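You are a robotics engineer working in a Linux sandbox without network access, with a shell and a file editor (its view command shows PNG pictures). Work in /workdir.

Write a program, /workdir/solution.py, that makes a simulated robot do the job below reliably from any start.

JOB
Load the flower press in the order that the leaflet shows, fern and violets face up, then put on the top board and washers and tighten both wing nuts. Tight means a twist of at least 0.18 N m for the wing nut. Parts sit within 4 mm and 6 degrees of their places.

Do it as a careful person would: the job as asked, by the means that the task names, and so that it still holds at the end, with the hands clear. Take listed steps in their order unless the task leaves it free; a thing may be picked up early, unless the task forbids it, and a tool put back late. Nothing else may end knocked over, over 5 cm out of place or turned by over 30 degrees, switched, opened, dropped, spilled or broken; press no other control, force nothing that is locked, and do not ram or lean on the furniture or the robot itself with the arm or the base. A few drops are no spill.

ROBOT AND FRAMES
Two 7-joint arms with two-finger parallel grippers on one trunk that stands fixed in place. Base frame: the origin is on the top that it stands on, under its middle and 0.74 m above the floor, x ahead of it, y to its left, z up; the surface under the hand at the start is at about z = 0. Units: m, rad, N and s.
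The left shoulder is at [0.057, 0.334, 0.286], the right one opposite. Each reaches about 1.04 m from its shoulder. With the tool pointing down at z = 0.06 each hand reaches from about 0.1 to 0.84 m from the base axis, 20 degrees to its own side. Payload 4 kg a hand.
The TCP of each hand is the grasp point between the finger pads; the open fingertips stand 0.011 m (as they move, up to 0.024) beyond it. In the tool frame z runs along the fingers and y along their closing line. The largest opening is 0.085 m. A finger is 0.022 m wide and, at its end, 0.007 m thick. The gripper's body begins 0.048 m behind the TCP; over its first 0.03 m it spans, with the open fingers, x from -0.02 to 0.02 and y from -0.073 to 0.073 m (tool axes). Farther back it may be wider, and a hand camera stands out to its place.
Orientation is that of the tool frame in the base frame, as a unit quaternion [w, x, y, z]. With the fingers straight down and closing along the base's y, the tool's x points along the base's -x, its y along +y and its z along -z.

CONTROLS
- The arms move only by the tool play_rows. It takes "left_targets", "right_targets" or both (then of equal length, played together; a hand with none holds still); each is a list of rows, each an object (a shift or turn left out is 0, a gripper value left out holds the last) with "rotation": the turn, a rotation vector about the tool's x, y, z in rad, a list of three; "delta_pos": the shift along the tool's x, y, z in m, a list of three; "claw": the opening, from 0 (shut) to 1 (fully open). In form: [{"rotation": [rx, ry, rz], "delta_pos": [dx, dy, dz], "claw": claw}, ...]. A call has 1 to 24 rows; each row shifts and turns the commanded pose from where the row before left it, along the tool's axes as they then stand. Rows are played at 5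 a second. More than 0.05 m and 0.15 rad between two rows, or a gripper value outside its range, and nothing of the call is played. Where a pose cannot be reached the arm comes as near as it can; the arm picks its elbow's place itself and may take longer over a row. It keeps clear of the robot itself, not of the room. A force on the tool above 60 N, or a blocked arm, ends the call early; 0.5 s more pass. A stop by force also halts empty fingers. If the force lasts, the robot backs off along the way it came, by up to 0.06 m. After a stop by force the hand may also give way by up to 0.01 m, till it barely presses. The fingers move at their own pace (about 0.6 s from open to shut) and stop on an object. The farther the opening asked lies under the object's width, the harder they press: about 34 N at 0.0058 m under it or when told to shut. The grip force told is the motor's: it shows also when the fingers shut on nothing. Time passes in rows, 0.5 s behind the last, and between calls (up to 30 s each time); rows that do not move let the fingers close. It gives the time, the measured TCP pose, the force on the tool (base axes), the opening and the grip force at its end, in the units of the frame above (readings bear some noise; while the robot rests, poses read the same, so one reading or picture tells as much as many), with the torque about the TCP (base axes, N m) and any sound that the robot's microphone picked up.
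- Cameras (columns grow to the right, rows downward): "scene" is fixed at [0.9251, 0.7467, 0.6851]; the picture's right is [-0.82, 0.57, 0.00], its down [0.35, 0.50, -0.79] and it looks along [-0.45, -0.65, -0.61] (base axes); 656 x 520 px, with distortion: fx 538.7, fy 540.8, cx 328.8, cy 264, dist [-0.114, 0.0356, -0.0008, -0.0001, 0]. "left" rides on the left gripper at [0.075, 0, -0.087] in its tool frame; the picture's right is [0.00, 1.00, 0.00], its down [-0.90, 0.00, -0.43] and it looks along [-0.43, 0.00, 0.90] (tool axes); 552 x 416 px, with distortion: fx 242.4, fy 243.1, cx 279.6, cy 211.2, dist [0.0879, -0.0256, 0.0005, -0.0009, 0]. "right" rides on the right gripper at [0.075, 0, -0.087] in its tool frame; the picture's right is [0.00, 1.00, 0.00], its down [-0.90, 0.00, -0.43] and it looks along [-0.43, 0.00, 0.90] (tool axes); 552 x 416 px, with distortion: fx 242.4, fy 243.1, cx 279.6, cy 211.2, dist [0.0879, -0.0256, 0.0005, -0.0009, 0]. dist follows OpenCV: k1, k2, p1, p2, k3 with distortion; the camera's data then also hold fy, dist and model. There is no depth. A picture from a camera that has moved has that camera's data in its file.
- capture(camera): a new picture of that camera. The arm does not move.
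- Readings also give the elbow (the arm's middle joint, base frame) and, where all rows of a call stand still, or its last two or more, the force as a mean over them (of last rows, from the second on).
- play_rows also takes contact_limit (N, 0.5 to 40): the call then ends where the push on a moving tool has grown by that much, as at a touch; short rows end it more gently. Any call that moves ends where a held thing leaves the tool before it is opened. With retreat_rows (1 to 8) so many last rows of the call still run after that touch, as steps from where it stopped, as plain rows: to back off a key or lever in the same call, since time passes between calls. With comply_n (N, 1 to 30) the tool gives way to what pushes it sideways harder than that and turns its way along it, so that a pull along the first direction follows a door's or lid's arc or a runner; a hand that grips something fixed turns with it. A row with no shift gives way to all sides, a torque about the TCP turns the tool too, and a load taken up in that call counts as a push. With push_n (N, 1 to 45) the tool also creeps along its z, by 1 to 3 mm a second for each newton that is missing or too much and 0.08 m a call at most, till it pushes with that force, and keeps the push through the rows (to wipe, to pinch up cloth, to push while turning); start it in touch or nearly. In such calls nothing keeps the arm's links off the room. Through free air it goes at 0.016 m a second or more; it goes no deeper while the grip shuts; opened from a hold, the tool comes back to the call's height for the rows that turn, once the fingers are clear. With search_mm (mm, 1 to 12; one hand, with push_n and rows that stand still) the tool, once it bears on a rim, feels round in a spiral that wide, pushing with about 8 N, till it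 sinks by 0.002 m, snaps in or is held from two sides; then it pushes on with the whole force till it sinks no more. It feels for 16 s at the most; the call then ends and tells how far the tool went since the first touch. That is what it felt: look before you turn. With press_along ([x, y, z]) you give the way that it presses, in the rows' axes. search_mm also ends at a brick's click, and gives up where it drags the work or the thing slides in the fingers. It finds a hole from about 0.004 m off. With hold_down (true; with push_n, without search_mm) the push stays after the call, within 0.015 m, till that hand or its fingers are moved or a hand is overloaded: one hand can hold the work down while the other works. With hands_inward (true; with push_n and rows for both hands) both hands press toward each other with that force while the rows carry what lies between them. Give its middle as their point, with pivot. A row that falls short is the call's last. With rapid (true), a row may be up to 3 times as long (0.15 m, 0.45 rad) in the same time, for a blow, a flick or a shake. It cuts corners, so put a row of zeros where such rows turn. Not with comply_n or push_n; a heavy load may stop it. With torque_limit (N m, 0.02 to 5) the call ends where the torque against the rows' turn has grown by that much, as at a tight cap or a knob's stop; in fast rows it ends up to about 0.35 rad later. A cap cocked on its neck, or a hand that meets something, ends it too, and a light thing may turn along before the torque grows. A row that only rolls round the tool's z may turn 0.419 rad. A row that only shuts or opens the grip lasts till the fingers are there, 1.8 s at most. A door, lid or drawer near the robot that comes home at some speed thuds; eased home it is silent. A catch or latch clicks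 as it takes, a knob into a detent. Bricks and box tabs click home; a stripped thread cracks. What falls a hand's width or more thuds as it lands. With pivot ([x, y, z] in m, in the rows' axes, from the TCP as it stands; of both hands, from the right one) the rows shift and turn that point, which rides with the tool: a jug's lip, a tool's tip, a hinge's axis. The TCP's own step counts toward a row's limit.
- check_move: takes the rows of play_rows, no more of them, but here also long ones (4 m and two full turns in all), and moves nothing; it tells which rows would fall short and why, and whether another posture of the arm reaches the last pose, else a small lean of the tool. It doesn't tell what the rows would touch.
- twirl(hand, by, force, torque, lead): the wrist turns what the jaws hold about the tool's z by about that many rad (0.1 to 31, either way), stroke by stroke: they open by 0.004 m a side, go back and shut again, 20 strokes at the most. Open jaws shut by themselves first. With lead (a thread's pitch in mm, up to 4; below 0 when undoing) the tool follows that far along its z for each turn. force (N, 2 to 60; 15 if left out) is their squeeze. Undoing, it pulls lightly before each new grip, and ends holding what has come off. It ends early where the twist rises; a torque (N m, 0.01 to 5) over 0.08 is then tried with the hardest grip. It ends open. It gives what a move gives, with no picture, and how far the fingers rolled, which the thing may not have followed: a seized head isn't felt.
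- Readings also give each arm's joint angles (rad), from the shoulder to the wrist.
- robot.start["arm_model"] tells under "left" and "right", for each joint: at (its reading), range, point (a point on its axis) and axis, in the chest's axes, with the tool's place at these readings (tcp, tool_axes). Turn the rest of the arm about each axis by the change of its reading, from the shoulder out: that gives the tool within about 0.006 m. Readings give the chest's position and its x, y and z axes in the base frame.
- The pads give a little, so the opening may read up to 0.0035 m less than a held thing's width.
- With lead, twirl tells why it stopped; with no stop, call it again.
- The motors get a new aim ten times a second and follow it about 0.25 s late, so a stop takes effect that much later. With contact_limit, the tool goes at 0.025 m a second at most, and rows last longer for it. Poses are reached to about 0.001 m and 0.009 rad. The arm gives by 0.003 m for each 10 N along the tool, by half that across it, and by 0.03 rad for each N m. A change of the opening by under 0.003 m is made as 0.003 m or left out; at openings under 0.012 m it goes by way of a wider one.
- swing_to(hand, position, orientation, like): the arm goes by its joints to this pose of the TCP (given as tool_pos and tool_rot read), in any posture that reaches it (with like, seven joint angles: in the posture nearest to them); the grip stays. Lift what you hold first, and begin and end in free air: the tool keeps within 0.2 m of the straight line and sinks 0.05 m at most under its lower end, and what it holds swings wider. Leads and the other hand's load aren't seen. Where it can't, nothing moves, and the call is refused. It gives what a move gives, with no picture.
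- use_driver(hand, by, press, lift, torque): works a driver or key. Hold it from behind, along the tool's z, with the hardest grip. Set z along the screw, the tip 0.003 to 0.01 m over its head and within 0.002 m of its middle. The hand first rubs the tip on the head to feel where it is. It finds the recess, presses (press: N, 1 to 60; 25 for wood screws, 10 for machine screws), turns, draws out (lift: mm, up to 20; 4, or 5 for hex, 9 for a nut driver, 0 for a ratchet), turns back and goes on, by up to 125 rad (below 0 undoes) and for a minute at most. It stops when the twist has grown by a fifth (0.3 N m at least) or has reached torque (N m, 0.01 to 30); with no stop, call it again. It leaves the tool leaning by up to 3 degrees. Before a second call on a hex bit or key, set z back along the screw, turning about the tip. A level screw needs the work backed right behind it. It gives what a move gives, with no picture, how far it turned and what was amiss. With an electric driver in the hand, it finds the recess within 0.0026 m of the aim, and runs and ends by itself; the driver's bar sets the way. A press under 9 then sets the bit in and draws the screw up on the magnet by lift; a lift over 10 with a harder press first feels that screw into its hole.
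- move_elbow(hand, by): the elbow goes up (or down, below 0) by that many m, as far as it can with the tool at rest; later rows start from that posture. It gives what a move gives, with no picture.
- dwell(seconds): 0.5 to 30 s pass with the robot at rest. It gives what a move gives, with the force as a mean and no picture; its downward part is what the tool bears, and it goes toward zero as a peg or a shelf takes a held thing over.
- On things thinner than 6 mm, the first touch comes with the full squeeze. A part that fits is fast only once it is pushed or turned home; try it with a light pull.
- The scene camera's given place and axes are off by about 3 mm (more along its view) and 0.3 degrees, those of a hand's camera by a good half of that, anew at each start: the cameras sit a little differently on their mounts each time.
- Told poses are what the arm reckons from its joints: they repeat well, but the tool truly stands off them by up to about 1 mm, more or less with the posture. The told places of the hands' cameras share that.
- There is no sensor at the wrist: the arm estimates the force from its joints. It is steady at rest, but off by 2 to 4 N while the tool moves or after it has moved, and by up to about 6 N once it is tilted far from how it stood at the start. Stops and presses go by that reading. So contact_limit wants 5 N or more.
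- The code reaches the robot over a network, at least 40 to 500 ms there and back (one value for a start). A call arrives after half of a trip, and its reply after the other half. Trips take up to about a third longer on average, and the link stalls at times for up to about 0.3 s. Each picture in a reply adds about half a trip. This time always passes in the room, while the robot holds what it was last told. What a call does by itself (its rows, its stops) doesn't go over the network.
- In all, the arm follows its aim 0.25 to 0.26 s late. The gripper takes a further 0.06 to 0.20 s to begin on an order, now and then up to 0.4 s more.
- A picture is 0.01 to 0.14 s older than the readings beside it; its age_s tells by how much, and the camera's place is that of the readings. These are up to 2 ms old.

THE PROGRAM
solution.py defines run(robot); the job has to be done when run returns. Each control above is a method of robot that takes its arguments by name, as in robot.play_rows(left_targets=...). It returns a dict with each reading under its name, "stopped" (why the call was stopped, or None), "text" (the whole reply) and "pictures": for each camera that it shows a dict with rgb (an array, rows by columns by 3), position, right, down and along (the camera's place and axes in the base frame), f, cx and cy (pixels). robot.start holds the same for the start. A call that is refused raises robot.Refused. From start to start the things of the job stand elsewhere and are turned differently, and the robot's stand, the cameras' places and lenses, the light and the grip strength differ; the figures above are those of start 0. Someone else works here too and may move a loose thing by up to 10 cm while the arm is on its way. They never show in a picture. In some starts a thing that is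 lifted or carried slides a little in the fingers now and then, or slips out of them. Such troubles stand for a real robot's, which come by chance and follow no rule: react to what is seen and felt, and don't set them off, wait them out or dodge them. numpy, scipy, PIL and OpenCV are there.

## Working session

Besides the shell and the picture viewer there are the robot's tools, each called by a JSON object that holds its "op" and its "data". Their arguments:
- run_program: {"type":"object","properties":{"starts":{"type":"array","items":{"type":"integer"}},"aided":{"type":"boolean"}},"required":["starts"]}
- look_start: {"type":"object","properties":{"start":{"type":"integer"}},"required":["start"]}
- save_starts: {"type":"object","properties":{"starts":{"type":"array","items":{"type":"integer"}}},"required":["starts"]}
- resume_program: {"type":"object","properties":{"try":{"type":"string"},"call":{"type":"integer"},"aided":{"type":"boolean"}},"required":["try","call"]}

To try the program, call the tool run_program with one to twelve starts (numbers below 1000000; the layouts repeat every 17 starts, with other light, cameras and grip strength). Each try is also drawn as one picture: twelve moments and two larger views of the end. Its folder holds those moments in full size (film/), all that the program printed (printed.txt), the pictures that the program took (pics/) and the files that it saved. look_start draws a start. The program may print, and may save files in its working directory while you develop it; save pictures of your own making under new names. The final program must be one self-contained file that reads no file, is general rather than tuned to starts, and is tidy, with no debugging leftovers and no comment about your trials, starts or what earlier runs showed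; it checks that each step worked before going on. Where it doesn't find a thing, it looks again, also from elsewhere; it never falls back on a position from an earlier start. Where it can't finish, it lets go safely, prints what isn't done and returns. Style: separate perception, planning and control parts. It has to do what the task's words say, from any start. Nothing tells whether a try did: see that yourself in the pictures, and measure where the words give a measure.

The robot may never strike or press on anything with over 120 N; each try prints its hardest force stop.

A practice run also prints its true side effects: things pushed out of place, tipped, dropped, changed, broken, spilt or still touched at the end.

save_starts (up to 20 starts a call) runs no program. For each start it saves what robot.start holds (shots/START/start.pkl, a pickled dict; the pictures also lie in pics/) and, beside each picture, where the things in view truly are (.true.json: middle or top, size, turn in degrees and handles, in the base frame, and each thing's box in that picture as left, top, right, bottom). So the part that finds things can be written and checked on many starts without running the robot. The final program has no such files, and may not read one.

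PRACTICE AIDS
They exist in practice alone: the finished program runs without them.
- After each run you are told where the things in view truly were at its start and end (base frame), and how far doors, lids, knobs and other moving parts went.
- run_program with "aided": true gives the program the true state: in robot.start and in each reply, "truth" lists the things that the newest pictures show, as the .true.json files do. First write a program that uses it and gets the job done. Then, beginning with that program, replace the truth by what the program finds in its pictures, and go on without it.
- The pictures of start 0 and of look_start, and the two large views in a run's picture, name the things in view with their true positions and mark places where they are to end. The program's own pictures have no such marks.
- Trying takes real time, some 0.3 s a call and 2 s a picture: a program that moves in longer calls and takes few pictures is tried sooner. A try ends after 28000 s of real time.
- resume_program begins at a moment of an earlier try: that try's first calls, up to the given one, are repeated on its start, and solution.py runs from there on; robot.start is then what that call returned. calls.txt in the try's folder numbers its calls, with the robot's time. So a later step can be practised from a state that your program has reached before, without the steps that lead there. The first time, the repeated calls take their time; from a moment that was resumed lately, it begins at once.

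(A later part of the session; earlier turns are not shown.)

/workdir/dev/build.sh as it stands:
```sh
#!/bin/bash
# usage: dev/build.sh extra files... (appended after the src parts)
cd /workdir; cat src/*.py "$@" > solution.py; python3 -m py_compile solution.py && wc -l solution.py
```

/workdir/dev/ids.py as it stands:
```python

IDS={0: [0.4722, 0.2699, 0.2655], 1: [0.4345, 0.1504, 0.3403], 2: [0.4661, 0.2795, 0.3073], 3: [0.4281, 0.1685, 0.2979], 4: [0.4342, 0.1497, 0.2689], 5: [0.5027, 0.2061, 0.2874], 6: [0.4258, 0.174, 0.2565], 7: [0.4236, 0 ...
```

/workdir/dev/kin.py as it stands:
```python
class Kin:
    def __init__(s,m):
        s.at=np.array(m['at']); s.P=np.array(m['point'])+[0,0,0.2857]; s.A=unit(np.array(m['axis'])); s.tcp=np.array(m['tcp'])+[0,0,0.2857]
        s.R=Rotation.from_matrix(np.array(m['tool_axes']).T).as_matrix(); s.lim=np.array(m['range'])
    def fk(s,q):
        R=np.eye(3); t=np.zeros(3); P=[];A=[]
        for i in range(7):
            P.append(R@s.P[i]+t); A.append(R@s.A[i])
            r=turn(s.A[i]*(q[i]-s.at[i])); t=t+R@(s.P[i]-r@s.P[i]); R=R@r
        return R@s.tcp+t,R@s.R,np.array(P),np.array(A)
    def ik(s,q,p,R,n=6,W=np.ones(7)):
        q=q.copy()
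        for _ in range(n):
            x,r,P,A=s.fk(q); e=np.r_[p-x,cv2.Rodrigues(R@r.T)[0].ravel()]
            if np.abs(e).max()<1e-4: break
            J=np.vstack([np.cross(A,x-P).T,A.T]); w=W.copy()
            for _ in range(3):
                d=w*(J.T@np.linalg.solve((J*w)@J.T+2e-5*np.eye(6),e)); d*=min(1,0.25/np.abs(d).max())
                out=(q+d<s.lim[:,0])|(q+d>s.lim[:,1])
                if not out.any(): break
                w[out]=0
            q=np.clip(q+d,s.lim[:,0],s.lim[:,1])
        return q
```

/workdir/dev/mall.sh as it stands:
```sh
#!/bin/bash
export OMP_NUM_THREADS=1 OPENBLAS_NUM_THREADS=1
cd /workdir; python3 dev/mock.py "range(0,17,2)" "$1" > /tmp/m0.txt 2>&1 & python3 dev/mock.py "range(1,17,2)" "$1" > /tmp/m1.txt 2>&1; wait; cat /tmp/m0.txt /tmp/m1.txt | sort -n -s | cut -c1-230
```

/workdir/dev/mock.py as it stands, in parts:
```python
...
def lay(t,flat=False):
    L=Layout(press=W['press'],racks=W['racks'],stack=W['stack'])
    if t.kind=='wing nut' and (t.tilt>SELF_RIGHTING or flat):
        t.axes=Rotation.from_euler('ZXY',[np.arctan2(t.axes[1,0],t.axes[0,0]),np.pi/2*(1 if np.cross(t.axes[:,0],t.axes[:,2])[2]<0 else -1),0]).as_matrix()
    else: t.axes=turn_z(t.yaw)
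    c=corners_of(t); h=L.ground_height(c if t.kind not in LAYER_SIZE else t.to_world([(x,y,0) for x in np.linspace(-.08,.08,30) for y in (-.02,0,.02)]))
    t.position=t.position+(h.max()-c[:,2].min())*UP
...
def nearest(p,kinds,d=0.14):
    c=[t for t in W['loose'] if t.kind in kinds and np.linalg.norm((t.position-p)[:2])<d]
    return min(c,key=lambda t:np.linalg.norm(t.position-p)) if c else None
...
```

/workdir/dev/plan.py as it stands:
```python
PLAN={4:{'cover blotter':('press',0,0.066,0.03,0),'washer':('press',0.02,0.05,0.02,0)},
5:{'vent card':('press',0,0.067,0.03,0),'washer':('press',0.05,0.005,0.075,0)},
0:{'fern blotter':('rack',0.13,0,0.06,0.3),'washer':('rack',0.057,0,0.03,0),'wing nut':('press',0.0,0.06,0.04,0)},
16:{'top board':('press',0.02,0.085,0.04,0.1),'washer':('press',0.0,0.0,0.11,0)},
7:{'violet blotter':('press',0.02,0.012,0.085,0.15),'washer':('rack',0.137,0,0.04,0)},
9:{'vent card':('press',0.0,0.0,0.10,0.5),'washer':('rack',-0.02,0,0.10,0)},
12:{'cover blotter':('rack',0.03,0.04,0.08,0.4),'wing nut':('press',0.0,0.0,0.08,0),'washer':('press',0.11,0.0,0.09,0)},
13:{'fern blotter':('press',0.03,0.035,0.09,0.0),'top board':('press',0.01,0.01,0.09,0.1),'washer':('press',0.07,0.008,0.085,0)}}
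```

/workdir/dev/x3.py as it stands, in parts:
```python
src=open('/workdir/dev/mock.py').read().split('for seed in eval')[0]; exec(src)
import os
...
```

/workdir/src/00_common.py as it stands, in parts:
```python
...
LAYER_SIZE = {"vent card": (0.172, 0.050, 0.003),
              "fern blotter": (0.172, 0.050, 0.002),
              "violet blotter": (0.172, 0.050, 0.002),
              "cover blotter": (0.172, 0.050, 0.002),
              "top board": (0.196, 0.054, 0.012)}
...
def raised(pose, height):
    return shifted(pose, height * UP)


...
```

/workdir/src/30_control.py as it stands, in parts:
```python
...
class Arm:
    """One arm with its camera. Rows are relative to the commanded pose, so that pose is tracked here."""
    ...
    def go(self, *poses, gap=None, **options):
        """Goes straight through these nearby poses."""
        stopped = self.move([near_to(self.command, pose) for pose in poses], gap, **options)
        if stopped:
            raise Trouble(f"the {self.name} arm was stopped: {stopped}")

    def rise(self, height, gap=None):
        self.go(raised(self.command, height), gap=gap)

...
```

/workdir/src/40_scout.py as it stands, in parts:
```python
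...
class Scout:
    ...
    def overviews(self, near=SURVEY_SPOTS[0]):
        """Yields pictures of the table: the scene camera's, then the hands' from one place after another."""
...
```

```bash
cd /workdir && cat dev/mock.py | cut -c1-260
```

```text
"""Kinematic stand-in for the robot with true perception: exercises planning only. usage: mock.py layouts seeds [-v]"""
exec(open('/workdir/dev/env.py').read()); exec(open('/workdir/dev/kin.py').read())
import io,contextlib,traceback
V='-v' in sys.argv; W={}
def say(*a):
    if V: print(f"{W['t']:6.1f}",*a)
def P6(p): return f"{p[:3]*1000}{np.degrees(p[3:])}"
class Refused(Exception): pass
class Robot:
    Refused=Refused
    def __init__(s,st):
        s.K={a:Kin(st['arm_model'][a]) for a in SIDES}; s.q={a:np.array(st[a+'_joint angles']) for a in SIDES}
        s.cmd={a:s.K[a].fk(s.q[a])[:2] for a in SIDES}; s.gap={a:0.085 for a in SIDES}; s.grip={a:None for a in SIDES}; s.start={**st,**s.reply()}
    def reply(s,stopped=None):
        r=dict(stopped=stopped,text='',time_s=W['t'])
        for a in SIDES:
            x,R,Pt,_=s.K[a].fk(s.q[a]); qq=Rotation.from_matrix(R).as_quat()
            r.update({a+'_tool_pos':x,a+'_tool_rot':[qq[3],*qq[:3]],a+'_finger_gap':s.gap[a],a+'_finger_force':20.*bool(s.grip[a]),a+'_joint angles':s.q[a].tolist(),a+'_elbow':Pt[3],a+'_wrist_torque':[0,0,0.]})
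        return r
    def balls(s,a,q):
        x,R,Pt,_=s.K[a].fk(q); h=hand_spheres(s.gap[a]); root=shoulder(SIDES[a]); wr=x-HAND_LENGTH*R[:,2]
        pts=np.vstack([x+h[:,:3]@R.T,np.linspace(wr,Pt[3],8),np.linspace(Pt[3],root,10),np.linspace(root,root*[1,1,0],7)])
        return pts,np.r_[h[:,3],np.full(25,0.046)]
    def run_rows(s,a,rows,real):
        p,R=s.cmd[a]; q=s.q[a]; o='left' if a=='right' else 'right'; op,orad=s.balls(o,s.q[o])
        for i,row in enumerate(rows):
            d=np.array(row.get('delta_pos',[0,0,0.])); r=np.array(row.get('rotation',[0,0,0.]))
            if real:
                W['t']+=0.2
                assert np.linalg.norm(d)<=0.05 and (np.linalg.norm(r)<=0.15 or not d.any() and not r[:2].any() and abs(r[2])<0.419)
                if 'claw' in row and (not s.grip[a] or row['claw']*0.085>s.gap[a]): s.gap[a]=max(row['claw']*0.085,W.get('hub',0))
            if not d.any() and not r.any(): continue
            n=int(np.ceil(max(np.linalg.norm(d)/0.03,np.linalg.norm(r)/0.1,1e-3))); p0,R0=p,R
            for k in range(1,n+1):
                p,R=p0+R0@d*k/n,R0@turn(r*k/n); q1=s.K[a].ik(q,p,R); x,Rr,*_=s.K[a].fk(q1); why=None
                pts,rad=s.balls(a,q1)
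                if np.linalg.norm(x-p)>0.005 or np.linalg.norm(cv2.Rodrigues(R@Rr.T)[0])>0.03: why=f'out of reach {q1}'
                elif (np.linalg.norm(pts[4:,None]-op[4:],axis=2)-rad[4:,None]-orad[4:]).min()<0.004: why='meets the other arm'
                elif (capsule_distance(pts,np.array([-.01,0,0]),np.array([-.1,0,.9]),0.03)-rad).min()<0.005: why='meets the pole'
                if why:
                    if real: s.q[a]=q; s.cmd[a]=s.K[a].fk(q)[:2]
                    return why
                q=q1
                if real:
                    c=(leaflet_distance(pts[:-7],W['leaflet'])-rad[:-7]).min()
                    if c<0.004: W['notes'].add(f'LEAFLET {a} {c*1000:.0f}'[:12]); say('LEAFLET',c,np.argmin(leaflet_distance(pts[:-7],W['leaflet'])-rad[:-7]),x)
                    W['ymax']=max(W['ymax'],(np.abs(pts[:,1])+rad)[pts[:,2]-rad<0.28].max())
                    if abs(q[0])>2.2 and abs(q[2])>2.2: W['notes'].add('flip'+a[0])
            if real and s.grip[a] and W['slip'] and x[2]>0.1 and W['rng'].random()<W['slip'] and np.hypot(x[0]-0.45,x[1])<0.35 and not all(s.grip.values()):
                s.q[a]=q; s.cmd[a]=(p,R); drop(s,a); return 'the held thing left the tool'
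        if real: s.q[a]=q; s.cmd[a]=(p,R)
    def play_rows(s,**k):
        a='left' if 'left_targets' in k else 'right'; W['t']+=0.8; assert 0<len(k[a+'_targets'])<=24
        why=s.run_rows(a,k[a+'_targets'],True)
        if why: say('   STOP',a,why)
        return s.reply(why)
    def check_move(s,**k):
        a='left' if 'left_targets' in k else 'right'; W['t']+=0.3; rows=k[a+'_targets']; assert len(rows)<=24; W['checks']+=1
        if sum(np.linalg.norm(r['delta_pos']) for r in rows)>4 or sum(np.linalg.norm(r['rotation']) for r in rows)>4*np.pi: raise Refused('too long')
        why=s.run_rows(a,rows,False)
        if why: say('   check',a,why)
        return dict(text=why or 'every row is in reach')
    def move_elbow(s,hand,by):
        K=s.K[hand]; q=s.q[hand]; z0=K.fk(q)[2][3,2]; W['t']+=2
        for _ in range(60):
            x,R,Pt,A=K.fk(q); n=np.linalg.svd(np.vstack([np.cross(A,x-Pt).T,A.T]))[2][-1]
            c=max((K.ik(np.clip(q+sg*0.06*n,*K.lim.T),*s.cmd[hand]) for sg in (1,-1)),key=lambda c:K.fk(c)[2][3,2])
            if K.fk(c)[2][3,2]<=Pt[3,2]+1e-5 or Pt[3,2]>z0+by: break
            q=c
        s.q[hand]=q; say('   elbow',hand,by,q); return s.reply()
    def swing_to(s,hand,position,orientation,like):
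        w,*v=orientation; s.cmd[hand]=(np.array(position),Rotation.from_quat([*v,w]).as_matrix()); old=s.q[hand]
        s.q[hand]=s.K[hand].ik(np.array(like),*s.cmd[hand],60); W['t']+=3; say('   swing',hand,old,s.q[hand]); W['swings']+=1; return s.reply()
    def dwell(s,seconds): W['t']+=seconds+0.3; return s.reply()
    def capture(s,camera): W['t']+=0.6; return dict(pictures={camera:camera})
class View:
    def __init__(s,cam):
        s.tool=None; s.eye=np.array([0.92,0.75,0.68]); s.along=unit(np.array([-.45,-.65,-.61]))
        if cam!='scene':
            s.tool=Body(*W['robot'].K[cam].fk(W['robot'].q[cam])[:2]); s.eye=s.tool.to_world(CAMERA_OFFSET); s.along=s.tool.axes@CAMERA_AXIS
    def behind(s,*a): return s
    def shows(s,p): return unit(p-s.eye)@s.along>0.75
def cp(b,score=1.0): return Body(b.position.copy(),b.axes.copy(),b.kind,score)
def lay(t,flat=False):
    L=Layout(press=W['press'],racks=W['racks'],stack=W['stack'])
    if t.kind=='wing nut' and (t.tilt>SELF_RIGHTING or flat):
        t.axes=Rotation.from_euler('ZXY',[np.arctan2(t.axes[1,0],t.axes[0,0]),np.pi/2*(1 if np.cross(t.axes[:,0],t.axes[:,2])[2]<0 else -1),0]).as_matrix()
    else: t.axes=turn_z(t.yaw)
    c=corners_of(t); h=L.ground_height(c if t.kind not in LAYER_SIZE else t.to_world([(x,y,0) for x in np.linspace(-.08,.08,30) for y in (-.02,0,.02)]))
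    t.position=t.position+(h.max()-c[:,2].min())*UP
def drop(r,a):
    t=r.grip[a]; r.grip[a]=None; x,R=r.cmd[a]; rng=W['rng']
    for k in range(100):
        t.position=x+rng.normal(0,0.03+0.001*k,3); t.axes=turn_z(rng.uniform(0,7)); big=t.kind in LAYER_SIZE
        pts=corners_of(t)*[1,1,0]
        if leaflet_distance(pts,W['leaflet']).min()>0.015 and box_distance(np.linspace(pts[0],pts[-1],9),W['press'],[.098,.038,.05]).min()>0.03*big+0.012 and all(apart(t,o)>0.07 for o in W['loose']): break
    lay(t,rng.random()<0.7); W['loose'].append(t); say('DROP',F(t)); W['notes'].add('drop')
def nearest(p,kinds,d=0.14):
    c=[t for t in W['loose'] if t.kind in kinds and np.linalg.norm((t.position-p)[:2])<d]
    return min(c,key=lambda t:np.linalg.norm(t.position-p)) if c else None
def seen(p,kinds,d=0.14): t=nearest(p,kinds,d); return t and cp(t)
def look(s): s.robot.capture(s.name); return View(s.name)
Arm.look=look
def survey(s):
    next(s.overviews()); L=s.layout; L.press=cp(W['press']); L.leaflet=W['leaflet']; L.racks=[cp(r) for r in W['racks']]; L.floor=0; L.layers[:]=[cp(t) for t in W['loose'] if t.kind in LAYER_SIZE]
    return ['vent card','fern blotter','cover blotter','vent card','violet blotter','cover blotter','vent card','top board']
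Scout.survey=survey
def recognise_box(views,leaflet,guess,*a): return cp(W['press']) if guess.kind=='press base' else seen(guess.position,[guess.kind])
def fit_mount(*a): return np.full(6,1e-9)
def fit_box(v,g,*a,**k): return cp(g)
def shows_its_print(*a): return True
def find_boxes(view,leaflet,kind,*a): return [cp(t) for t in W['loose'] if t.kind==kind and view.shows(t.position)]
def find_fallen(v,l,g): return seen(g.position,[g.kind])
def fit_brass(v,p): return seen(p,BRASS_MIDDLE)
Scout.measure_press=lambda s,v: True
Scout.pinpoint_stud=lambda *a: None
def note_stacked(s,v,kind):
    ok=len(W['stack'])>len(s.layout.stack); s.layout.stack+=[kind]*ok; return ok
Scout.note_stacked=note_stacked
Scout.brass_spots=lambda s,v,h=0: [Lead(middle_of(t)-BRASS_MIDDLE[t.kind],np.eye(3),t.kind,1.0) for t in W['loose'] if t.kind in BRASS_MIDDLE and v.shows(t.position)]
Hands.watch_held=lambda s,a:(a.look(),0.0)
Hands.has_gone_on=lambda *a: True
def seen_on_stud(s,views,kind,end):
    if (kind,end) in W['fitted']: return s.layout.seat(kind,s.layout.stack_top+(kind!='washer')*(0.002 if end in W['tight'] else 0.008),end,W['rng'].uniform(0,3))
Hands.seen_on_stud=seen_on_stud
def shut(s,width,*a,**k):
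    r=s.robot; W['t']+=3; t=r.grip[s.other.name] or nearest(s.frame.to_world([0,0,0.02]),[k for k in [*LAYER_SIZE,*BRASS_MIDDLE] if (k in LAYER_SIZE)==(width>0.04)],0.09)
    if t in W['loose']: W['loose'].remove(t)
    r.grip[s.name]=t; r.gap[s.name]=width if t else 0; s.readings.update(r.reply()); say('shut',s.name,F(t),P6(s.pose),r.q[s.name])
Arm.shut=shut
_let=Arm.let_go
def let_go(s,*a):
    r=s.robot; t=r.grip[s.name]; r.grip[s.name]=None
    if t and s.held and not r.grip[s.other.name]:
        b=s.held.carried_by(s.frame); t.position,t.axes=b.position,b.axes; ends=[e for e in (0,1) if np.linalg.norm((studs_of(W['press'])[e]-b.position)[:2])<0.004]
        if t.kind in LAYER_SIZE and apart(t,W['press'])<0.004: W['stack'].append(t.kind)
        elif t.kind not in LAYER_SIZE and ends: W['fitted'].append((t.kind,ends[0]))
        else: lay(t); W['loose'].append(t)
        say('let go',s.name,F(t),P6(s.pose))
    _let(s,*a)
Arm.let_go=let_go
_close=Arm.close_on
def close_on(s,g,t):
    if g.feel: W['notes'].add('feel'); g.feel=False; g.pose=raised(g.pose,-0.001)
    _close(s,g,t)
Arm.close_on=close_on
_sweep=Arm.sweep
def sweep(s,a,b):
    _sweep(s,a,b); t=nearest(a[:3],BRASS_MIDDLE,0.04); W['notes'].add('sweep')
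    if t: t.position=t.position+0.7*(b-a)[:3]; lay(t)
Arm.sweep=sweep
def turn_tight(s,first):
    last=s.command[3]-first; W['hub']=0.0137
    for k in range(3):
        if k and s.spin(-np.pi,NUT_GAP) or s.spin(s.command[3]-last+FEELING_TURN*(k==2),0.0): W['hub']=0; raise Trouble('stroke stopped')
    W['hub']=0; W['t']+=90; W['tight'].append(int(np.argmin(np.linalg.norm(studs_of(W['press'])-s.pose[:3],axis=1)))); say('tight',s.name)
Arm.turn_tight=turn_tight
_begin=begin
def begin(*a,**k):
    who=sys._getframe(1).f_code.co_name
    try: o=_begin(*a,**k)
    except NoWay: say('!! begin',who); W['notes'].add('NoWay:'+who); raise
    say('begin',who,o.arm.name,P6(o.free[0]),f'c{o.cost:.0f}',o.arm.robot.q[o.arm.name]); return o
def trial(s,seed):
    rng=np.random.default_rng(100*s+seed); st=pickle.load(open(f'/workdir/shots/{s+17*(seed%2)}/start.pkl','rb')); T=truth(s); W.clear()
    W.update(t=0.,rng=rng,notes=set(),stack=[],fitted=[],tight=[],loose=[],checks=0,swings=0,ymax=0,slip=0.02*(seed>=100))
    L=LAYS[s]; W.update(press=cp(L.press),racks=L.racks,leaflet=L.leaflet)
    if seed: W['press']=W['press'].moved([*rng.normal(0,0.004,2),0],[0,0,rng.normal(0,0.04)])
    for t in T:
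        c=np.array(t['centre']); y=np.radians(t['yaw'])
        if t['name'] in LAYER_SIZE: W['loose'].append(Body.level(*c[:2],RAIL_TOP+LAYER_SIZE[t['name']][2],y,t['name']))
        elif t['name']=='washer': W['loose'].append(Body.level(*c[:2],PEG_COLLAR,0,'washer'))
        elif t['name']=='wing nut':
            b=Body.level(*c[:2],0.006,y+(c[2]<0.0155)*(rng.uniform(0,7) if seed else 0),'wing nut'); lay(b,c[2]<0.0155); W['loose'].append(b)
    if s==16 and sum(t.kind=='washer' for t in W['loose'])<2: W['loose'].append(Body.level(0.165,-0.235,PEG_COLLAR,0,'washer'))
    r=W['robot']=Robot(st); out=io.StringIO(); t0=time.process_time()
    with contextlib.redirect_stdout(sys.stdout if V else out):
        try: run(r)
        except Exception: traceback.print_exc(file=sys.stdout)
    lines=out.getvalue().strip().split('\n'); ok=len(set(W['tight']))==2
    print(s,seed,'ok ' if ok else 'BAD',f"t{W['t']:.0f} cpu{time.process_time()-t0:.0f} chk{W['checks']} sw{W['swings']} y{W['ymax']:.2f}",sorted(W['notes']),[l[:60] for l in dict.fromkeys(lines) if not l.startswith(('Done','Giving')) and 'slipped' not in l][-
try: LAYS={k:Layout(press=Body(*a),leaflet=Body(*b),racks=[Body(*r) for r in c]) for k,(a,b,c) in pickle.load(open('/workdir/dev/lays.pkl','rb')).items()}
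except FileNotFoundError:
    MV=View; exec(open('/workdir/src/10_perception.py').read().split('# Perception: the leaflet')[0]); u=lambda b:(b.position,b.axes,b.kind)
    pickle.dump({s:(u(L.press),u(L.leaflet),[u(r) for r in L.racks]) for s in range(17) for L in [layout_of(s)]},open('/workdir/dev/lays.pkl','wb')); sys.exit()
for seed in eval(sys.argv[2]):
    for s in eval(sys.argv[1]): trial(s,seed)
```

```bash
cd /workdir && python3 - <<'EOF'
p='/workdir/dev/mock.py'; s=open(p).read()
s=s.replace("Scout.survey=survey\n","Scout.survey=survey\nScout.survey_again=lambda s: next(s.overviews())\n")
s=s.replace("def turn_tight(s,first):","""_drag=Arm.drag
def drag(s,a,b):
    s.go(raised(a,0.022)); s.go(a); s.go(b); s.rise(0.06); t=nearest(a[:3],[*LAYER_SIZE,'washer'],0.04); W['notes'].add('drag')
    if t: t.position=t.position+0.9*(b-a)[:3]; lay(t)
Arm.drag=drag
def turn_tight(s,first):""")
open(p,'w').write(s)
EOF
time dev/mall.sh "[100]"
```

```text
0 100 ok  t918 cpu20 chk102 sw0 y0.61 ['drop', 'feel'] []
1 100 ok  t839 cpu18 chk86 sw0 y0.58 ['drop', 'feel'] []
2 100 ok  t1247 cpu39 chk153 sw0 y0.53 ['drag', 'drop', 'feel'] []
3 100 ok  t1147 cpu31 chk141 sw0 y0.56 ['NoWay:hand_over', 'drop', 'feel'] ['Trouble: no arm can get there.']
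4 100 ok  t837 cpu20 chk88 sw0 y0.61 ['drop', 'feel'] []
5 100 ok  t952 cpu20 chk107 sw0 y0.51 ['drop', 'feel'] []
6 100 ok  t996 cpu26 chk113 sw0 y0.51 ['drop', 'feel'] []
7 100 ok  t956 cpu24 chk105 sw0 y0.52 ['drop', 'feel'] []
8 100 ok  t1090 cpu25 chk130 sw0 y0.55 ['drop', 'feel'] []
9 100 ok  t1181 cpu32 chk152 sw0 y0.64 ['NoWay:work_free', 'drop', 'feel'] []
10 100 ok  t920 cpu24 chk99 sw0 y0.52 ['drop'] []
11 100 ok  t1044 cpu27 chk124 sw0 y0.52 ['NoWay:hand_over', 'drop', 'feel'] ['Trouble: no arm can get there.']
12 100 ok  t933 cpu21 chk108 sw0 y0.59 ['drop', 'feel'] ['Trouble: the fingers met something.']
13 100 ok  t1105 cpu32 chk130 sw0 y0.52 ['drop', 'feel', 'sweep'] []
14 100 ok  t1099 cpu30 chk130 sw0 y0.56 ['drag', 'drop', 'feel'] []
15 100 ok  t902 cpu20 chk96 sw0 y0.60 ['drop', 'feel'] []
16 100 ok  t1125 cpu29 chk143 sw0 y0.67 ['NoWay:work_free', 'drag', 'drop', 'feel'] []
real	3m56.496s
user	7m19.107s
sys	0m0.190s
```

```bash
cd /workdir && cat dev/trace.py | cut -c1-240; dev/build.sh dev/trace.py dev/ids.py dev/plan.py dev/exp12.py dev/exp13.py
```

```text
# ---- dev tracing ----
import pickle, time, traceback, functools
np.set_printoptions(precision=1, suppress=True, linewidth=220)
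W0=time.time(); LOG=[]; OUT=open('trace.txt','w'); G={}
def T(*a):
    print(f"{G['rd'].get('time_s',0):6.1f} w{time.time()-W0:5.0f}",*a,file=OUT,flush=True)
def fmt(x):
    if isinstance(x,Body): return f"<{x.kind} {x.position*1000} y{np.degrees(x.yaw):.1f} t{np.degrees(x.tilt):.1f} r{np.degrees(np.arcsin(np.clip(x.axes[2,0],-1,1))):.0f} s{x.score:.2f}>"
    if isinstance(x,Arm): return x.name
    if isinstance(x,View): return f"V{getattr(x,'idx','')}"
    if isinstance(x,Option): return f"Opt({x.arm.name} {fmt(x.free[0])} c{x.cost:.0f})"
    if isinstance(x,Grasp): return f"Grasp({fmt(x.pose)} feel={x.feel} c{x.cost:.0f})"
    if isinstance(x,np.ndarray) and x.shape==(6,): return f"{x[:3]*1000}{np.degrees(x[3:])}"
    if isinstance(x,(float,np.floating)): return f"{x:.4f}"
    if isinstance(x,(tuple,list)): return '('+','.join(fmt(i) for i in x)+')'
    if callable(x) or hasattr(x,'__next__'): return '..'
    return str(x)
def traced(owner,name,extra=None,args=True):
    f=globals()[name] if owner is None else getattr(owner,name)
    @functools.wraps(f)
    def g(*a,**k):
        A=' '.join(fmt(x) for x in a if not isinstance(x,(Hands,Scout,Job))) if args else ''
        try: r=f(*a,**k)
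        except Trouble as e:
            T('!!',name,A,type(e).__name__,e); raise
        T(name,A,'->',fmt(r),extra(*a) if extra else ''); return r
    if owner is None: globals()[name]=g
    else: setattr(owner,name,g)
class Spy:
    def __init__(s,r): s.r=r; s.start=r.start; s.Refused=getattr(r,'Refused',Exception)
    def __getattr__(s,n):
        def f(**k):
            r=getattr(s.r,n)(**k)
            if n=='capture':
                LOG.append((k['camera'],r,{a:b for a,b in G['rd'].items() if a not in('pictures','truth','text','arm_model')}))
            elif n=='check_move':
                if 'every row' not in r['text']: T('   check:',r['text'][:200].replace('\n',' '))
            elif n=='dwell': pass
            elif n!='play_rows' or 'search_mm' in k: T('   ',n,r.get('stopped'),r['text'][:r['text'].find('time_s')][:500].replace('\n',' '))
            elif r.get('stopped') and 'as much as was asked' not in r['stopped']: T('    stop',r['stopped'][:150])
            G['calls']=G.get('calls',0)+1
            if 'microphone' in r['text'] or 'sound' in r['text'] or 'heard' in r['text']: T('    SOUND',[l for l in r['text'].split('\n') if 'sound' in l or 'heard' in l])
            return r
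        return f
_look=Arm.look
def look(self):
    v=_look(self); v.idx=len(LOG)-1
    LOG[-1]+=(dict(mount=self.mount.copy(),gap=self.gap,tool=(v.tool.position,v.tool.axes),held=self.held and (self.held.position,self.held.axes,self.held.kind),press=(self.layout.press.position,self.layout.press.axes) if self.layout.press 
    return v
Arm.look=look
def TRACE():
    traced(None,'begin',lambda *a:'',False)
    traced(Arm,'settle',lambda s,p:'err '+fmt(s.pose-near_to(s.command,p)))
    traced(Arm,'lower',lambda s,p,*a:'err '+fmt(s.pose-near_to(s.command,p))+' F'+str(s.reading('wrist_force')))
    traced(Arm,'let_go',lambda s,*a:fmt(s.pose-s.command)+f' gap {s.gap}'); traced(Arm,'shut',lambda s,w,*a,**k:f"gap {s.gap} F {s.reading('finger_force')} {fmt(s.pose)}"); traced(Arm,'sweep'); traced(Arm,'drag',lambda s,*a:fmt(s.pose)); tr
    traced(Arm,'close_on',lambda s,g,*_:f"gap {s.gap} F {s.reading('finger_force')} J {np.array(s.reading('joint angles'))}")
    traced(Scout,'survey',lambda s:fmt([s.layout.leaflet,s.layout.press,*s.layout.racks])+str(len(s.layout.layers)))
    traced(Scout,'calibrate',lambda s,a:str(a.mount*1000))
    traced(Scout,'measure_press',lambda s,v:fmt(s.layout.press))
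    traced(Scout,'search_press'); traced(Scout,'examine_layer'); traced(None,'find_fallen'); traced(None,'stud_in_bore'); traced(Arm,'note_miss',lambda s:fmt(s.held)); traced(Arm,'feels_tight'); traced(Arm,'spin',lambda s,*a:f"{fmt(s.pose)}
    for n in ('measure_nut_on_stud','steady_press','has_gone_on','measure_brass','seen_on_stud','put_aside','set_down','hand_over'): traced(Hands,n)
    traced(Hands,'watch_held',lambda s,a:fmt(a.held)+f" p{np.degrees(upright_pitch(a.held)):.1f}")
    traced(Hands,'lift',lambda s,a,*_:fmt(a.held),False)
    for n in ('load_layer','put_on_stud','tighten','check_nut'): traced(Job,n,lambda *a:'======')
def plain(x):
    if isinstance(x,Body): return ('B',x.position.tolist(),x.axes.tolist(),x.kind,float(x.score))
    if isinstance(x,np.ndarray): return ('A',x.tolist())
    if isinstance(x,list): return [plain(i) for i in x]
    return x
def unplain(x):
    if isinstance(x,tuple): return Body(np.array(x[1]),np.array(x[2]),x[3],x[4]) if x[0]=='B' else np.array(x[1])
    if isinstance(x,list): return [unplain(i) for i in x]
    return x
def state(job):
    return dict(layout={k:plain(v) for k,v in vars(job.layout).items()},brass=plain(job.scout.brass),
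                arms=[{k:plain(getattr(a,k)) for k in ('offset','command','mount','held','parked')} for a in job.arms])
def restore(job,s):
    for k,v in s['layout'].items(): setattr(job.layout,k,unplain(v))
    job.scout.brass=unplain(s['brass'])
    for a,d in zip(job.arms,s['arms']):
        for k,v in d.items(): setattr(a,k,unplain(v))
STATES={}
_persist=Job.persist
def persist(self,step,*a):
    STATES[G.get('calls',0)]=state(self); T('@call',G.get('calls',0),step.__name__,*a); return _persist(self,step,*a)
Job.persist=persist
_init=Job.__init__
def init(self,robot):
    _init(self,robot); G['rd']=self.arms[0].readings; G['job']=self
Job.__init__=init
_run=run
def run(robot):
    G['rd']={}; TRACE(); t0=time.process_time()
    try: (G.get('main') or _run)(Spy(robot))
    except Exception: traceback.print_exc(file=OUT); print(traceback.format_exc()[-200:])
    finally:
        print('robot time',G['rd'].get('time_s'),'cpu',round(time.process_time()-t0),'pics',len(LOG)); OUT.flush()
        pickle.dump(LOG,open('log.pkl','wb')); pickle.dump(STATES,open('states.pkl','wb'))
2935 solution.py
```

{"op": "run_program", "data": {"starts": [13,4,5,12], "aided": true}}

```text
start 13: the program ran to its end; ended at 439 s after 263 calls; force stops 0; side effects: none; picture: runs/041_start13/film.png
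truly, at the start (base frame, m): press base middle [0.445, 0.021, 0.032], turned 45.0 degrees; vent card middle [0.375, -0.248, 0.016], turned 41.0 degrees; fern blotter middle [0.603, 0.183, 0.015], turned 43.0 degrees; cover blotter middle [0.266, -0.125, 0.015], turned 41.0 degrees; vent card middle [0.212, -0.063, 0.016], turned 41.0 degrees; violet blotter middle [0.321, -0.186, 0.015], turned 41.0 degrees; cover blotter middle [0.714, 0.062, 0.015], turned 43.0 degrees; vent card middle [0.659, 0.122, 0.016], turned 43.0 degrees; top board middle [0.547, 0.243, 0.02], turned 43.0 degrees; washer middle [0.166, -0.214, 0.015], turned 41.0 degrees; washer middle [0.702, 0.273, 0.015], turned 43.0 degrees; wing nut middle [0.207, -0.277, 0.012], turned 117.0 degrees; wing nut middle [0.756, 0.214, 0.016], turned 133.0 degrees; flower press leaflet middle [0.235, 0.207, 0.133], turned 43.0 degrees; right sheet rack middle [0.65, 0.17, 0.009], turned 43.0 degrees; left sheet rack middle [0.274, -0.173, 0.009], turned 41.0 degrees
truly, at the end (base frame, m): press base middle [0.446, 0.021, 0.032], turned 45.0 degrees; vent card middle [0.375, -0.248, 0.016], turned 41.0 degrees; fern blotter middle [0.446, 0.022, 0.024], turned -135.0 degrees; cover blotter middle [0.447, 0.022, 0.026], turned 45.0 degrees; vent card middle [0.446, 0.022, 0.022], turned 45.0 degrees; violet blotter middle [0.321, -0.186, 0.015], turned 41.0 degrees; cover blotter middle [0.714, 0.062, 0.015], turned 43.0 degrees; vent card middle [0.659, 0.122, 0.016], turned 42.0 degrees; top board middle [0.547, 0.243, 0.02], turned 43.0 degrees; washer middle [0.166, -0.214, 0.015], turned 41.0 degrees; washer middle [0.702, 0.273, 0.015], turned 43.0 degrees; wing nut middle [0.207, -0.277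, 0.012], turned 117.0 degrees; wing nut middle [0.756, 0.214, 0.016], turned 133.0 degrees
Trouble: injected drop.
Trouble: injected drop.
Trouble: the fern blotter slipped out of the right hand.
Trouble: the fern blotter lay face down and had to be turned over.
Giving up, as end of test. Not done: loading the layers and the top board, finding the washers and the wing nuts, putting on the washers, putting on the wing nuts, tightening the wing nuts.
robot time 439.2 cpu 28 pics 41

start 4: the program ran to its end; ended at 756 s after 485 calls; force stops 0; side effects: none; picture: runs/041_start4/film.png
truly, at the start (base frame, m): press base middle [0.45, -0.02, 0.032], turned 90.0 degrees; vent card middle [0.608, -0.248, 0.016], turned 94.0 degrees; fern blotter middle [0.418, 0.235, 0.015], turned 83.0 degrees; cover blotter middle [0.444, -0.26, 0.015], turned 94.0 degrees; vent card middle [0.362, -0.266, 0.016], turned 94.0 degrees; violet blotter middle [0.526, -0.254, 0.015], turned 94.0 degrees; cover blotter middle [0.581, 0.216, 0.015], turned 83.0 degrees; vent card middle [0.499, 0.226, 0.016], turned 83.0 degrees; top board middle [0.336, 0.245, 0.02], turned 83.0 degrees; washer middle [0.455, -0.394, 0.015], turned 94.0 degrees; washer middle [0.434, 0.368, 0.015], turned 83.0 degrees; wing nut middle [0.525, -0.402, 0.013], turned -34.0 degrees; wing nut middle [0.514, 0.359, 0.016], turned 173.0 degrees; right sheet rack middle [0.462, 0.256, 0.009], turned 83.0 degrees; left sheet rack middle [0.487, -0.283, 0.009], turned 94.0 degrees; flower press leaflet middle [0.169, -0.026, 0.133], turned 89.0 degrees
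truly, at the end (base frame, m): press base middle [0.455, -0.02, 0.032], turned 90.0 degrees; vent card middle [0.608, -0.248, 0.016], turned 94.0 degrees; fern blotter middle [0.418, 0.235, 0.015], turned 83.0 degrees; cover blotter middle [0.444, -0.26, 0.015], turned 94.0 degrees; vent card middle [0.396, -0.02, 0.012], turned 90.0 degrees; violet blotter middle [0.526, -0.254, 0.015], turned 94.0 degrees; cover blotter middle [0.581, 0.216, 0.015], turned 83.0 degrees; vent card middle [0.499, 0.226, 0.016], turned 83.0 degrees; top board middle [0.336, 0.245, 0.02], turned 83.0 degrees; washer middle [0.455, -0.394, 0.015], turned 94.0 degrees; washer middle [0.434, 0.368, 0.015], turned 83.0 degrees; wing nut middle [0.527, -0.403, 0.012], turned -34.0 degrees; wing nut middle [0.514, 0.359, 0.016], turned 173.0 degrees
Trouble: injected drop.
Trouble: the vent card slipped out of the right hand.
Trouble: the vent card slipped out of the right hand.
Trouble: the vent card slipped out of the left hand.
Trouble: the vent card slipped out of the left hand.
Trouble: the fingers did not shut on it squarely.
Trouble: the vent card slipped out of the right hand.
Trouble: the vent card slipped out of the left hand.
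Trouble: the vent card slipped out of the right hand.
Trouble: the vent card slipped out of the right hand.
Trouble: the vent card slipped out of the right hand.
Trouble: the vent card slipped out of the left hand.
Trouble: the vent card slipped out of the left hand.
Trouble: the vent card slipped out of the right hand.
Giving up, as a step failed 14 times. Not done: loading the layers and the top board, finding the washers and the wing nuts, putting on the washers, putting on the wing nuts, tightening the wing nuts.
robot time 756.2 cpu 63 pics 85

start 5: the program ran to its end; ended at 1565 s after 820 calls; force stops 0; side effects: none; picture: runs/041_start5/film.png
truly, at the start (base frame, m): press base middle [0.418, -0.006, 0.032], turned 112.0 degrees; vent card middle [0.353, -0.261, 0.016], turned 43.0 degrees; fern blotter middle [0.599, 0.203, 0.015], turned 48.0 degrees; cover blotter middle [0.242, -0.141, 0.015], turned 43.0 degrees; vent card middle [0.186, -0.08, 0.016], turned 43.0 degrees; violet blotter middle [0.298, -0.201, 0.015], turned 43.0 degrees; cover blotter middle [0.722, 0.094, 0.015], turned 48.0 degrees; vent card middle [0.66, 0.149, 0.016], turned 48.0 degrees; top board middle [0.538, 0.258, 0.02], turned 48.0 degrees; washer middle [0.144, -0.233, 0.015], turned 43.0 degrees; washer middle [0.689, 0.303, 0.015], turned 48.0 degrees; wing nut middle [0.199, -0.291, 0.016], turned 133.0 degrees; wing nut middle [0.749, 0.249, 0.016], turned 138.0 degrees; right sheet rack middle [0.647, 0.195, 0.009], turned 48.0 degrees; flower press leaflet middle [0.227, 0.2, 0.133], turned 42.0 degrees; left sheet rack middle [0.251, -0.188, 0.009], turned 43.0 degrees
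truly, at the end (base frame, m): press base middle [0.217, -0.001, 0.027], turned 51.0 degrees; vent card middle [0.352, -0.261, 0.016], turned 43.0 degrees; fern blotter middle [0.21, 0.005, 0.015], turned 52.0 degrees; cover blotter middle [0.236, -0.144, 0.015], turned -136.0 degrees; vent card middle [0.211, 0.003, 0.019], turned -128.0 degrees; violet blotter middle [0.296, -0.201, 0.015], turned 43.0 degrees; cover blotter middle [0.722, 0.094, 0.015], turned 48.0 degrees; vent card middle [0.66, 0.149, 0.016], turned 48.0 degrees; top board middle [0.538, 0.258, 0.02], turned 48.0 degrees; washer middle [0.143, -0.233, 0.015], turned 43.0 degrees; washer middle [0.689, 0.303, 0.015], turned 48.0 degrees; wing nut middle [0.198, -0.292, 0.016], turned 133.0 degrees; wing nut middle [0.749, 0.249, 0.016], turned 138.0 degrees
Trouble: injected drop.
Trouble: injected drop.
Trouble: the fern blotter lay face down and had to be turned over.
Trouble: injected drop.
Trouble: the cover blotter cannot be taken as it lies.
Trouble: the press is not where it was.
Trouble: the press is not to be seen.
Trouble: the press is not to be seen.
Trouble: the press is not to be seen.
Trouble: the press is not to be seen.
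Trouble: the press is not to be seen.
Trouble: the press is not to be seen.
Trouble: the press is not to be seen.
Trouble: the press is not to be seen.
Trouble: the press is not to be seen.
Trouble: the press is not to be seen.
Trouble: the press is not to be seen.
Giving up, as a step failed 14 times. Not done: loading the layers and the top board, finding the washers and the wing nuts, putting on the washers, putting on the wing nuts, tightening the wing nuts.
robot time 1565.0 cpu 114 pics 179

start 12: the program ran to its end; ended at 431 s after 271 calls; force stops 0; side effects: none; picture: runs/041_start12/film.png
truly, at the start (base frame, m): press base middle [0.486, -0.013, 0.032], turned 3.0 degrees; vent card middle [0.636, -0.22, 0.016], turned 85.0 degrees; fern blotter middle [0.489, 0.236, 0.015], turned 93.0 degrees; cover blotter middle [0.472, -0.206, 0.015], turned 85.0 degrees; vent card middle [0.391, -0.199, 0.016], turned 85.0 degrees; violet blotter middle [0.554, -0.213, 0.015], turned 85.0 degrees; cover blotter middle [0.653, 0.245, 0.015], turned 93.0 degrees; vent card middle [0.571, 0.24, 0.016], turned 93.0 degrees; top board middle [0.407, 0.231, 0.02], turned 93.0 degrees; washer middle [0.462, -0.339, 0.015], turned 85.0 degrees; washer middle [0.482, 0.369, 0.015], turned 93.0 degrees; wing nut middle [0.51, -0.358, 0.013], turned -25.0 degrees; wing nut middle [0.562, 0.374, 0.016], turned -177.0 degrees; left sheet rack middle [0.511, -0.235, 0.009], turned 85.0 degrees; flower press leaflet middle [0.219, -0.012, 0.133], turned 92.0 degrees; right sheet rack middle [0.528, 0.264, 0.009], turned 93.0 degrees
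truly, at the end (base frame, m): press base middle [0.487, -0.012, 0.032], turned 3.0 degrees; vent card middle [0.714, -0.225, 0.016], turned 79.0 degrees; fern blotter middle [0.487, -0.011, 0.024], turned 3.0 degrees; cover blotter middle [0.488, -0.012, 0.026], turned -177.0 degrees; vent card middle [0.486, -0.012, 0.022], turned 2.0 degrees; violet blotter middle [0.633, -0.209, 0.015], turned 79.0 degrees; cover blotter middle [0.483, 0.054, 0.001], turned 3.0 degrees; vent card middle [0.571, 0.24, 0.016], turned 93.0 degrees; top board middle [0.407, 0.231, 0.02], turned 93.0 degrees; washer middle [0.529, -0.325, 0.015], turned 79.0 degrees; washer middle [0.482, 0.369, 0.015], turned 93.0 degrees; wing nut middle [0.576, -0.35, 0.013], turned -31.0 degrees; wing nut middle [0.562, 0.374, 0.016], turned -177.0 degrees
Trouble: injected drop.
Trouble: injected drop.
Trouble: the fern blotter lay face down and had to be turned over.
Trouble: injected drop.
Giving up, as end of test. Not done: loading the layers and the top board, finding the washers and the wing nuts, putting on the washers, putting on the wing nuts, tightening the wing nuts.
robot time 431.0 cpu 24 pics 41
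```

```bash
cd /workdir; grep -n -E "examine_layer|close_on|drag|INJECT|shut|stop " runs/041_start4/trace.txt | cut -c1-250 | head -70
```

```text
14:  56.5 w   68 shut right 0.0500 0.0000 -> None gap 0.05 F 21.1 [ 362.4 -264.7   29.8][-265.7    0.2   -0. ]
16:  56.5 w   68 close_on right Grasp([ 362.7 -264.6   30. ][94.2  0.  -0. ] feel=False c0) <vent card [ 362.7 -264.6   16.5] y94.2 t0.0 r0 s1.00> -> None gap 0.05 F 21.1 J [ 0.4  0.6  0.2  2.3 -0.4  0.3 -1.2]
20:  66.0 w   83 INJECTED vent card [392.7 -19.2  20. ] 0.028
27:  79.6 w  101 examine_layer <vent card [385. -20.  10.] y90.0 t0.0 r0 s0.66> -> <vent card [390.3 -19.2  13.1] y90.0 t24.4 r-0 s0.86> 
33: 112.2 w  145 shut right 0.0500 0.0000 -> None gap 0.0 F 12.3 [383.6  -9.6  37.8][81.6 18.  26.1]
35: 112.2 w  147     stop stopped in row 3 (right hand): the held thing left the tool; the commanded pose is now the measured one
36: 113.5 w  147 !! close_on right Grasp([385.  -11.5  35.7][81.6 17.7 25.7] feel=True c102) <vent card [390.6 -18.5  13.2] y89.9 t24.4 r-0 s0.92> Trouble the vent card slipped out of the right hand
46: 143.7 w  182 examine_layer <vent card [385. -20.  10.] y90.0 t0.0 r0 s0.66> -> <vent card [391.  -19.6  13.2] y90.1 t24.4 r-0 s1.00> 
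51: 154.9 w  201     stop stopped in row 18 (right hand): the held thing left the tool; the commanded pose is now the measured one
52: 162.5 w  206 shut right 0.0500 0.0000 -> None gap 0.0 F 12.0 [383.4 -10.9  37.9][-98.  -17.5 -25.7]
54: 162.5 w  207     stop stopped in row 3 (right hand): the held thing left the tool; the commanded pose is now the measured one
55: 163.4 w  207 !! close_on right Grasp([385.4 -12.5  35.7][-98.3 -17.7 -25.7] feel=True c122) <vent card [391.  -19.5  13.1] y90.0 t24.4 r-0 s0.96> Trouble the vent card slipped out of the right hand
65: 181.2 w  229 examine_layer <vent card [390. -20.  10.] y90.0 t0.0 r0 s0.67> -> <vent card [389.9 -19.3  12.9] y90.4 t24.4 r-0 s0.91> 
70: 212.2 w  273 shut left 0.0500 0.0000 -> None gap 0.0 F 12.1 [384.1 -28.9  39.3][ 98.6 -17.6  25.4]
72: 212.2 w  275     stop stopped in row 3 (left hand): the held thing left the tool; the commanded pose is now the measured one
73: 213.3 w  275 !! close_on left Grasp([384.6 -27.4  35.7][ 98.6 -17.7  25.7] feel=True c122) <vent card [390.2 -20.3  13. ] y90.3 t24.4 r-0 s0.85> Trouble the vent card slipped out of the left hand
82: 232.6 w  298 examine_layer <vent card [390. -20.  10.] y90.0 t0.0 r0 s0.65> -> <vent card [389.1 -20.5  14.9] y90.3 t28.1 r-0 s0.60> 
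87: 249.7 w  323 shut left 0.0500 0.0000 -> None gap 0.0 F 12.0 [383.  -27.3  37.7][280.   16.5 -29.4]
89: 249.7 w  324     stop stopped in row 3 (left hand): the held thing left the tool; the commanded pose is now the measured one
90: 250.7 w  324 !! close_on left Grasp([383.3 -27.4  37.1][-80.2  16.9 -29.4] feel=True c101) <vent card [389.6 -20.4  15.2] y90.4 t28.1 r-0 s0.59> Trouble the vent card slipped out of the left hand
100: 278.0 w  356 examine_layer <vent card [390. -20.  10.] y90.0 t0.0 r0 s0.59> -> <vent card [398.  -18.8  13.4] y90.1 t24.4 r-0 s0.71> 
105: 294.9 w  377 shut right 0.0500 0.0000 -> None gap 0.0275 F 18.4 [396.4 -10.8  42.5][-98.4 -17.2 -25.7]
107: 300.2 w  384 !! close_on right Grasp([392.4 -11.9  35.7][-98.2 -17.7 -25.7] feel=True c121) <vent card [398.  -18.9  13.4] y90.1 t24.4 r-0 s0.86> BadGrip the fingers did not shut on it squarely
108: 300.2 w  384 !! lift  BadGrip the fingers did not shut on it squarely
109: 300.2 w  384 !! load_layer True vent card BadGrip the fingers did not shut on it squarely
116: 319.8 w  408 examine_layer <vent card [390. -20.  10.] y90.0 t0.0 r0 s0.65> -> <vent card [391.8 -18.3  13.1] y90.2 t24.4 r-0 s0.77> 
121: 341.7 w  439 shut right 0.0500 0.0000 -> None gap 0.0 F 11.9 [385.1  -8.8  37.9][-278.    17.3   25.5]
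123: 341.7 w  441     stop stopped in row 3 (right hand): the held thing left the tool; the commanded pose is now the measured one
124: 342.9 w  441 !! close_on right Grasp([386.3 -11.   35.7][81.8 17.7 25.7] feel=True c102) <vent card [391.9 -18.   13.2] y90.1 t24.4 r-0 s0.92> Trouble the vent card slipped out of the right hand
134: 361.2 w  463 examine_layer <vent card [390. -20.  10.] y90.0 t0.0 r0 s0.65> -> <vent card [390.6 -19.9  13.1] y90.4 t24.4 r0 s0.94> 
139: 379.2 w  485 shut left 0.0500 0.0000 -> None gap 0.0 F 12.2 [385.2 -28.6  39.6][278.5  17.2 -25.9]
141: 379.2 w  487     stop stopped in row 3 (left hand): the held thing left the tool; the commanded pose is now the measured one
142: 380.4 w  487 !! close_on left Grasp([385.  -26.6  35.7][-81.2  17.6 -25.7] feel=True c102) <vent card [390.5 -19.6  13. ] y90.5 t24.4 r-0 s0.96> Trouble the vent card slipped out of the left hand
152: 411.2 w  524 examine_layer <vent card [390. -20.  10.] y90.0 t0.0 r0 s0.65> -> <vent card [391.7 -18.7  13.1] y90.2 t24.4 r-0 s1.00> 
157: 429.6 w  549 shut right 0.0500 0.0000 -> None gap 0.0 F 12.5 [386.6  -9.5  38.5][-97.7 -17.4 -25.9]
159: 429.6 w  552     stop stopped in row 3 (right hand): the held thing left the tool; the commanded pose is now the measured one
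160: 430.8 w  552 !! close_on right Grasp([386.7 -11.6  35.7][-98.2 -17.7 -25.7] feel=True c121) <vent card [392.3 -18.6  13.4] y90.1 t24.4 r0 s0.98> Trouble the vent card slipped out of the right hand
169: 452.4 w  576 examine_layer <vent card [390. -20.  10.] y90.0 t0.0 r0 s0.65> -> <vent card [392.6 -18.3  13.2] y90.2 t24.4 r-0 s0.89> 
174: 492.0 w  630 drag right [402.8 -19.9  44.9][90.5  0.   0. ] [373.8 -20.1  44.9][90.5  0.   0. ] -> None [373.8 -19.6  88.4][-269.6    0.    -0. ]
178: 494.9 w  635 examine_layer <vent card [371.2 -20.1  12.6] y90.5 t24.4 r-0 s1.00> -> <vent card [392.8 -18.7  13.1] y90.2 t24.4 r-0 s0.97> 
183: 514.0 w  663 drag right [398.9 -17.7  44.8][420.3   0.    0. ] [373.7  -3.3  44.8][420.3   0.    0. ] -> None [373.8  -3.5  89.5][-299.9   -0.1    0.2]
187: 517.5 w  669 examine_layer <vent card [374.   -7.7  12.5] y90.3 t24.4 r-0 s0.97> -> <vent card [392.6 -18.6  13.2] y90.1 t24.4 r-0 s0.85> 
192: 528.9 w  690     stop stopped in row 15 (right hand): the held thing left the tool; the commanded pose is now the measured one
193: 537.0 w  698 shut right 0.0500 0.0000 -> None gap 0.0 F 11.8 [385.6 -20.5  37.6][-278.    17.5   25.8]
195: 537.0 w  700     stop stopped in row 3 (right hand): the held thing left the tool; the commanded pose is now the measured one
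196: 538.0 w  700 !! close_on right Grasp([386.5 -22.4  35.7][81.9 17.8 25.8] feel=True c109) <vent card [392.1 -17.4  13. ] y90.2 t24.4 r-0 s0.97> Trouble the vent card slipped out of the right hand
208: 565.3 w  732 examine_layer <vent card [390. -20.  10.] y90.0 t0.0 r0 s0.65> -> <vent card [393.3 -19.3  13.1] y90.1 t24.4 r0 s0.99> 
213: 587.0 w  766 drag right [400.2 -19.2  45.2][-59.9   0.    0. ] [362.2 -41.3  45.2][-59.9   0.    0. ] -> None [362.8 -41.2  84.2][-59.8  -0.1  -0.1]
217: 589.8 w  772 examine_layer <vent card [366.3 -34.7  12.9] y90.1 t24.4 r-0 s1.00> -> <vent card [393.4 -19.1  13.1] y90.0 t24.4 r-0 s0.98> 
222: 608.4 w  798 shut right 0.0500 0.0000 -> None gap 0.0 F 12.1 [387.4 -10.5  38.5][-98.1 -17.7 -25.7]
224: 608.4 w  801     stop stopped in row 3 (right hand): the held thing left the tool; the commanded pose is now the measured one
225: 609.5 w  801 !! close_on right Grasp([387.6 -12.   35.7][-98.1 -17.8 -25.8] feel=True c122) <vent card [393.3 -19.   13. ] y90.2 t24.4 r-0 s1.00> Trouble the vent card slipped out of the right hand
234: 635.6 w  836 examine_layer <vent card [390. -20.  10.] y90.0 t0.0 r0 s0.66> -> <vent card [391.7 -22.3  13.2] y90.6 t24.4 r-0 s0.93> 
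239: 658.2 w  867 shut left 0.0500 0.0000 -> None gap 0.0 F 11.6 [385.9 -29.1  39.4][ 98.9 -17.3  26.1]
241: 658.2 w  870     stop stopped in row 3 (left hand): the held thing left the tool; the commanded pose is now the measured one
242: 659.3 w  870 !! close_on left Grasp([386.9 -27.4  35.7][ 98.9 -17.6  25.7] feel=True c120) <vent card [392.4 -20.4  13.5] y90.5 t24.4 r-0 s0.70> Trouble the vent card slipped out of the left hand
253: 683.5 w  900 examine_layer <vent card [390. -20.  10.] y90.0 t0.0 r0 s0.66> -> <vent card [392.6 -20.   13.2] y90.5 t24.4 r0 s0.81> 
258: 702.3 w  927 shut left 0.0500 0.0000 -> None gap 0.0 F 11.9 [386.8 -28.4  39.4][278.9  17.5 -26.3]
260: 702.3 w  929     stop stopped in row 3 (left hand): the held thing left the tool; the commanded pose is now the measured one
261: 703.5 w  929 !! close_on left Grasp([387.3 -26.2  35.7][-81.2  17.6 -25.7] feel=True c101) <vent card [392.8 -19.2  13.3] y90.5 t24.4 r-0 s0.96> Trouble the vent card slipped out of the left hand
271: 729.4 w  962 examine_layer <vent card [390. -20.  10.] y90.0 t0.0 r0 s0.66> -> <vent card [395.3 -19.   13.2] y90.3 t24.4 r-0 s0.76> 
276: 746.3 w  986 shut right 0.0500 0.0000 -> None gap 0.0 F 12.8 [390.8 -10.5  39.4][-98.2 -17.5 -26.1]
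278: 746.3 w  988     stop stopped in row 3 (right hand): the held thing left the tool; the commanded pose is now the measured one
279: 747.6 w  988 !! close_on right Grasp([389.6 -11.7  35.7][-98.1 -17.7 -25.7] feel=True c122) <vent card [395.2 -18.7  13.2] y90.2 t24.4 r-0 s0.94> Trouble the vent card slipped out of the right hand
```

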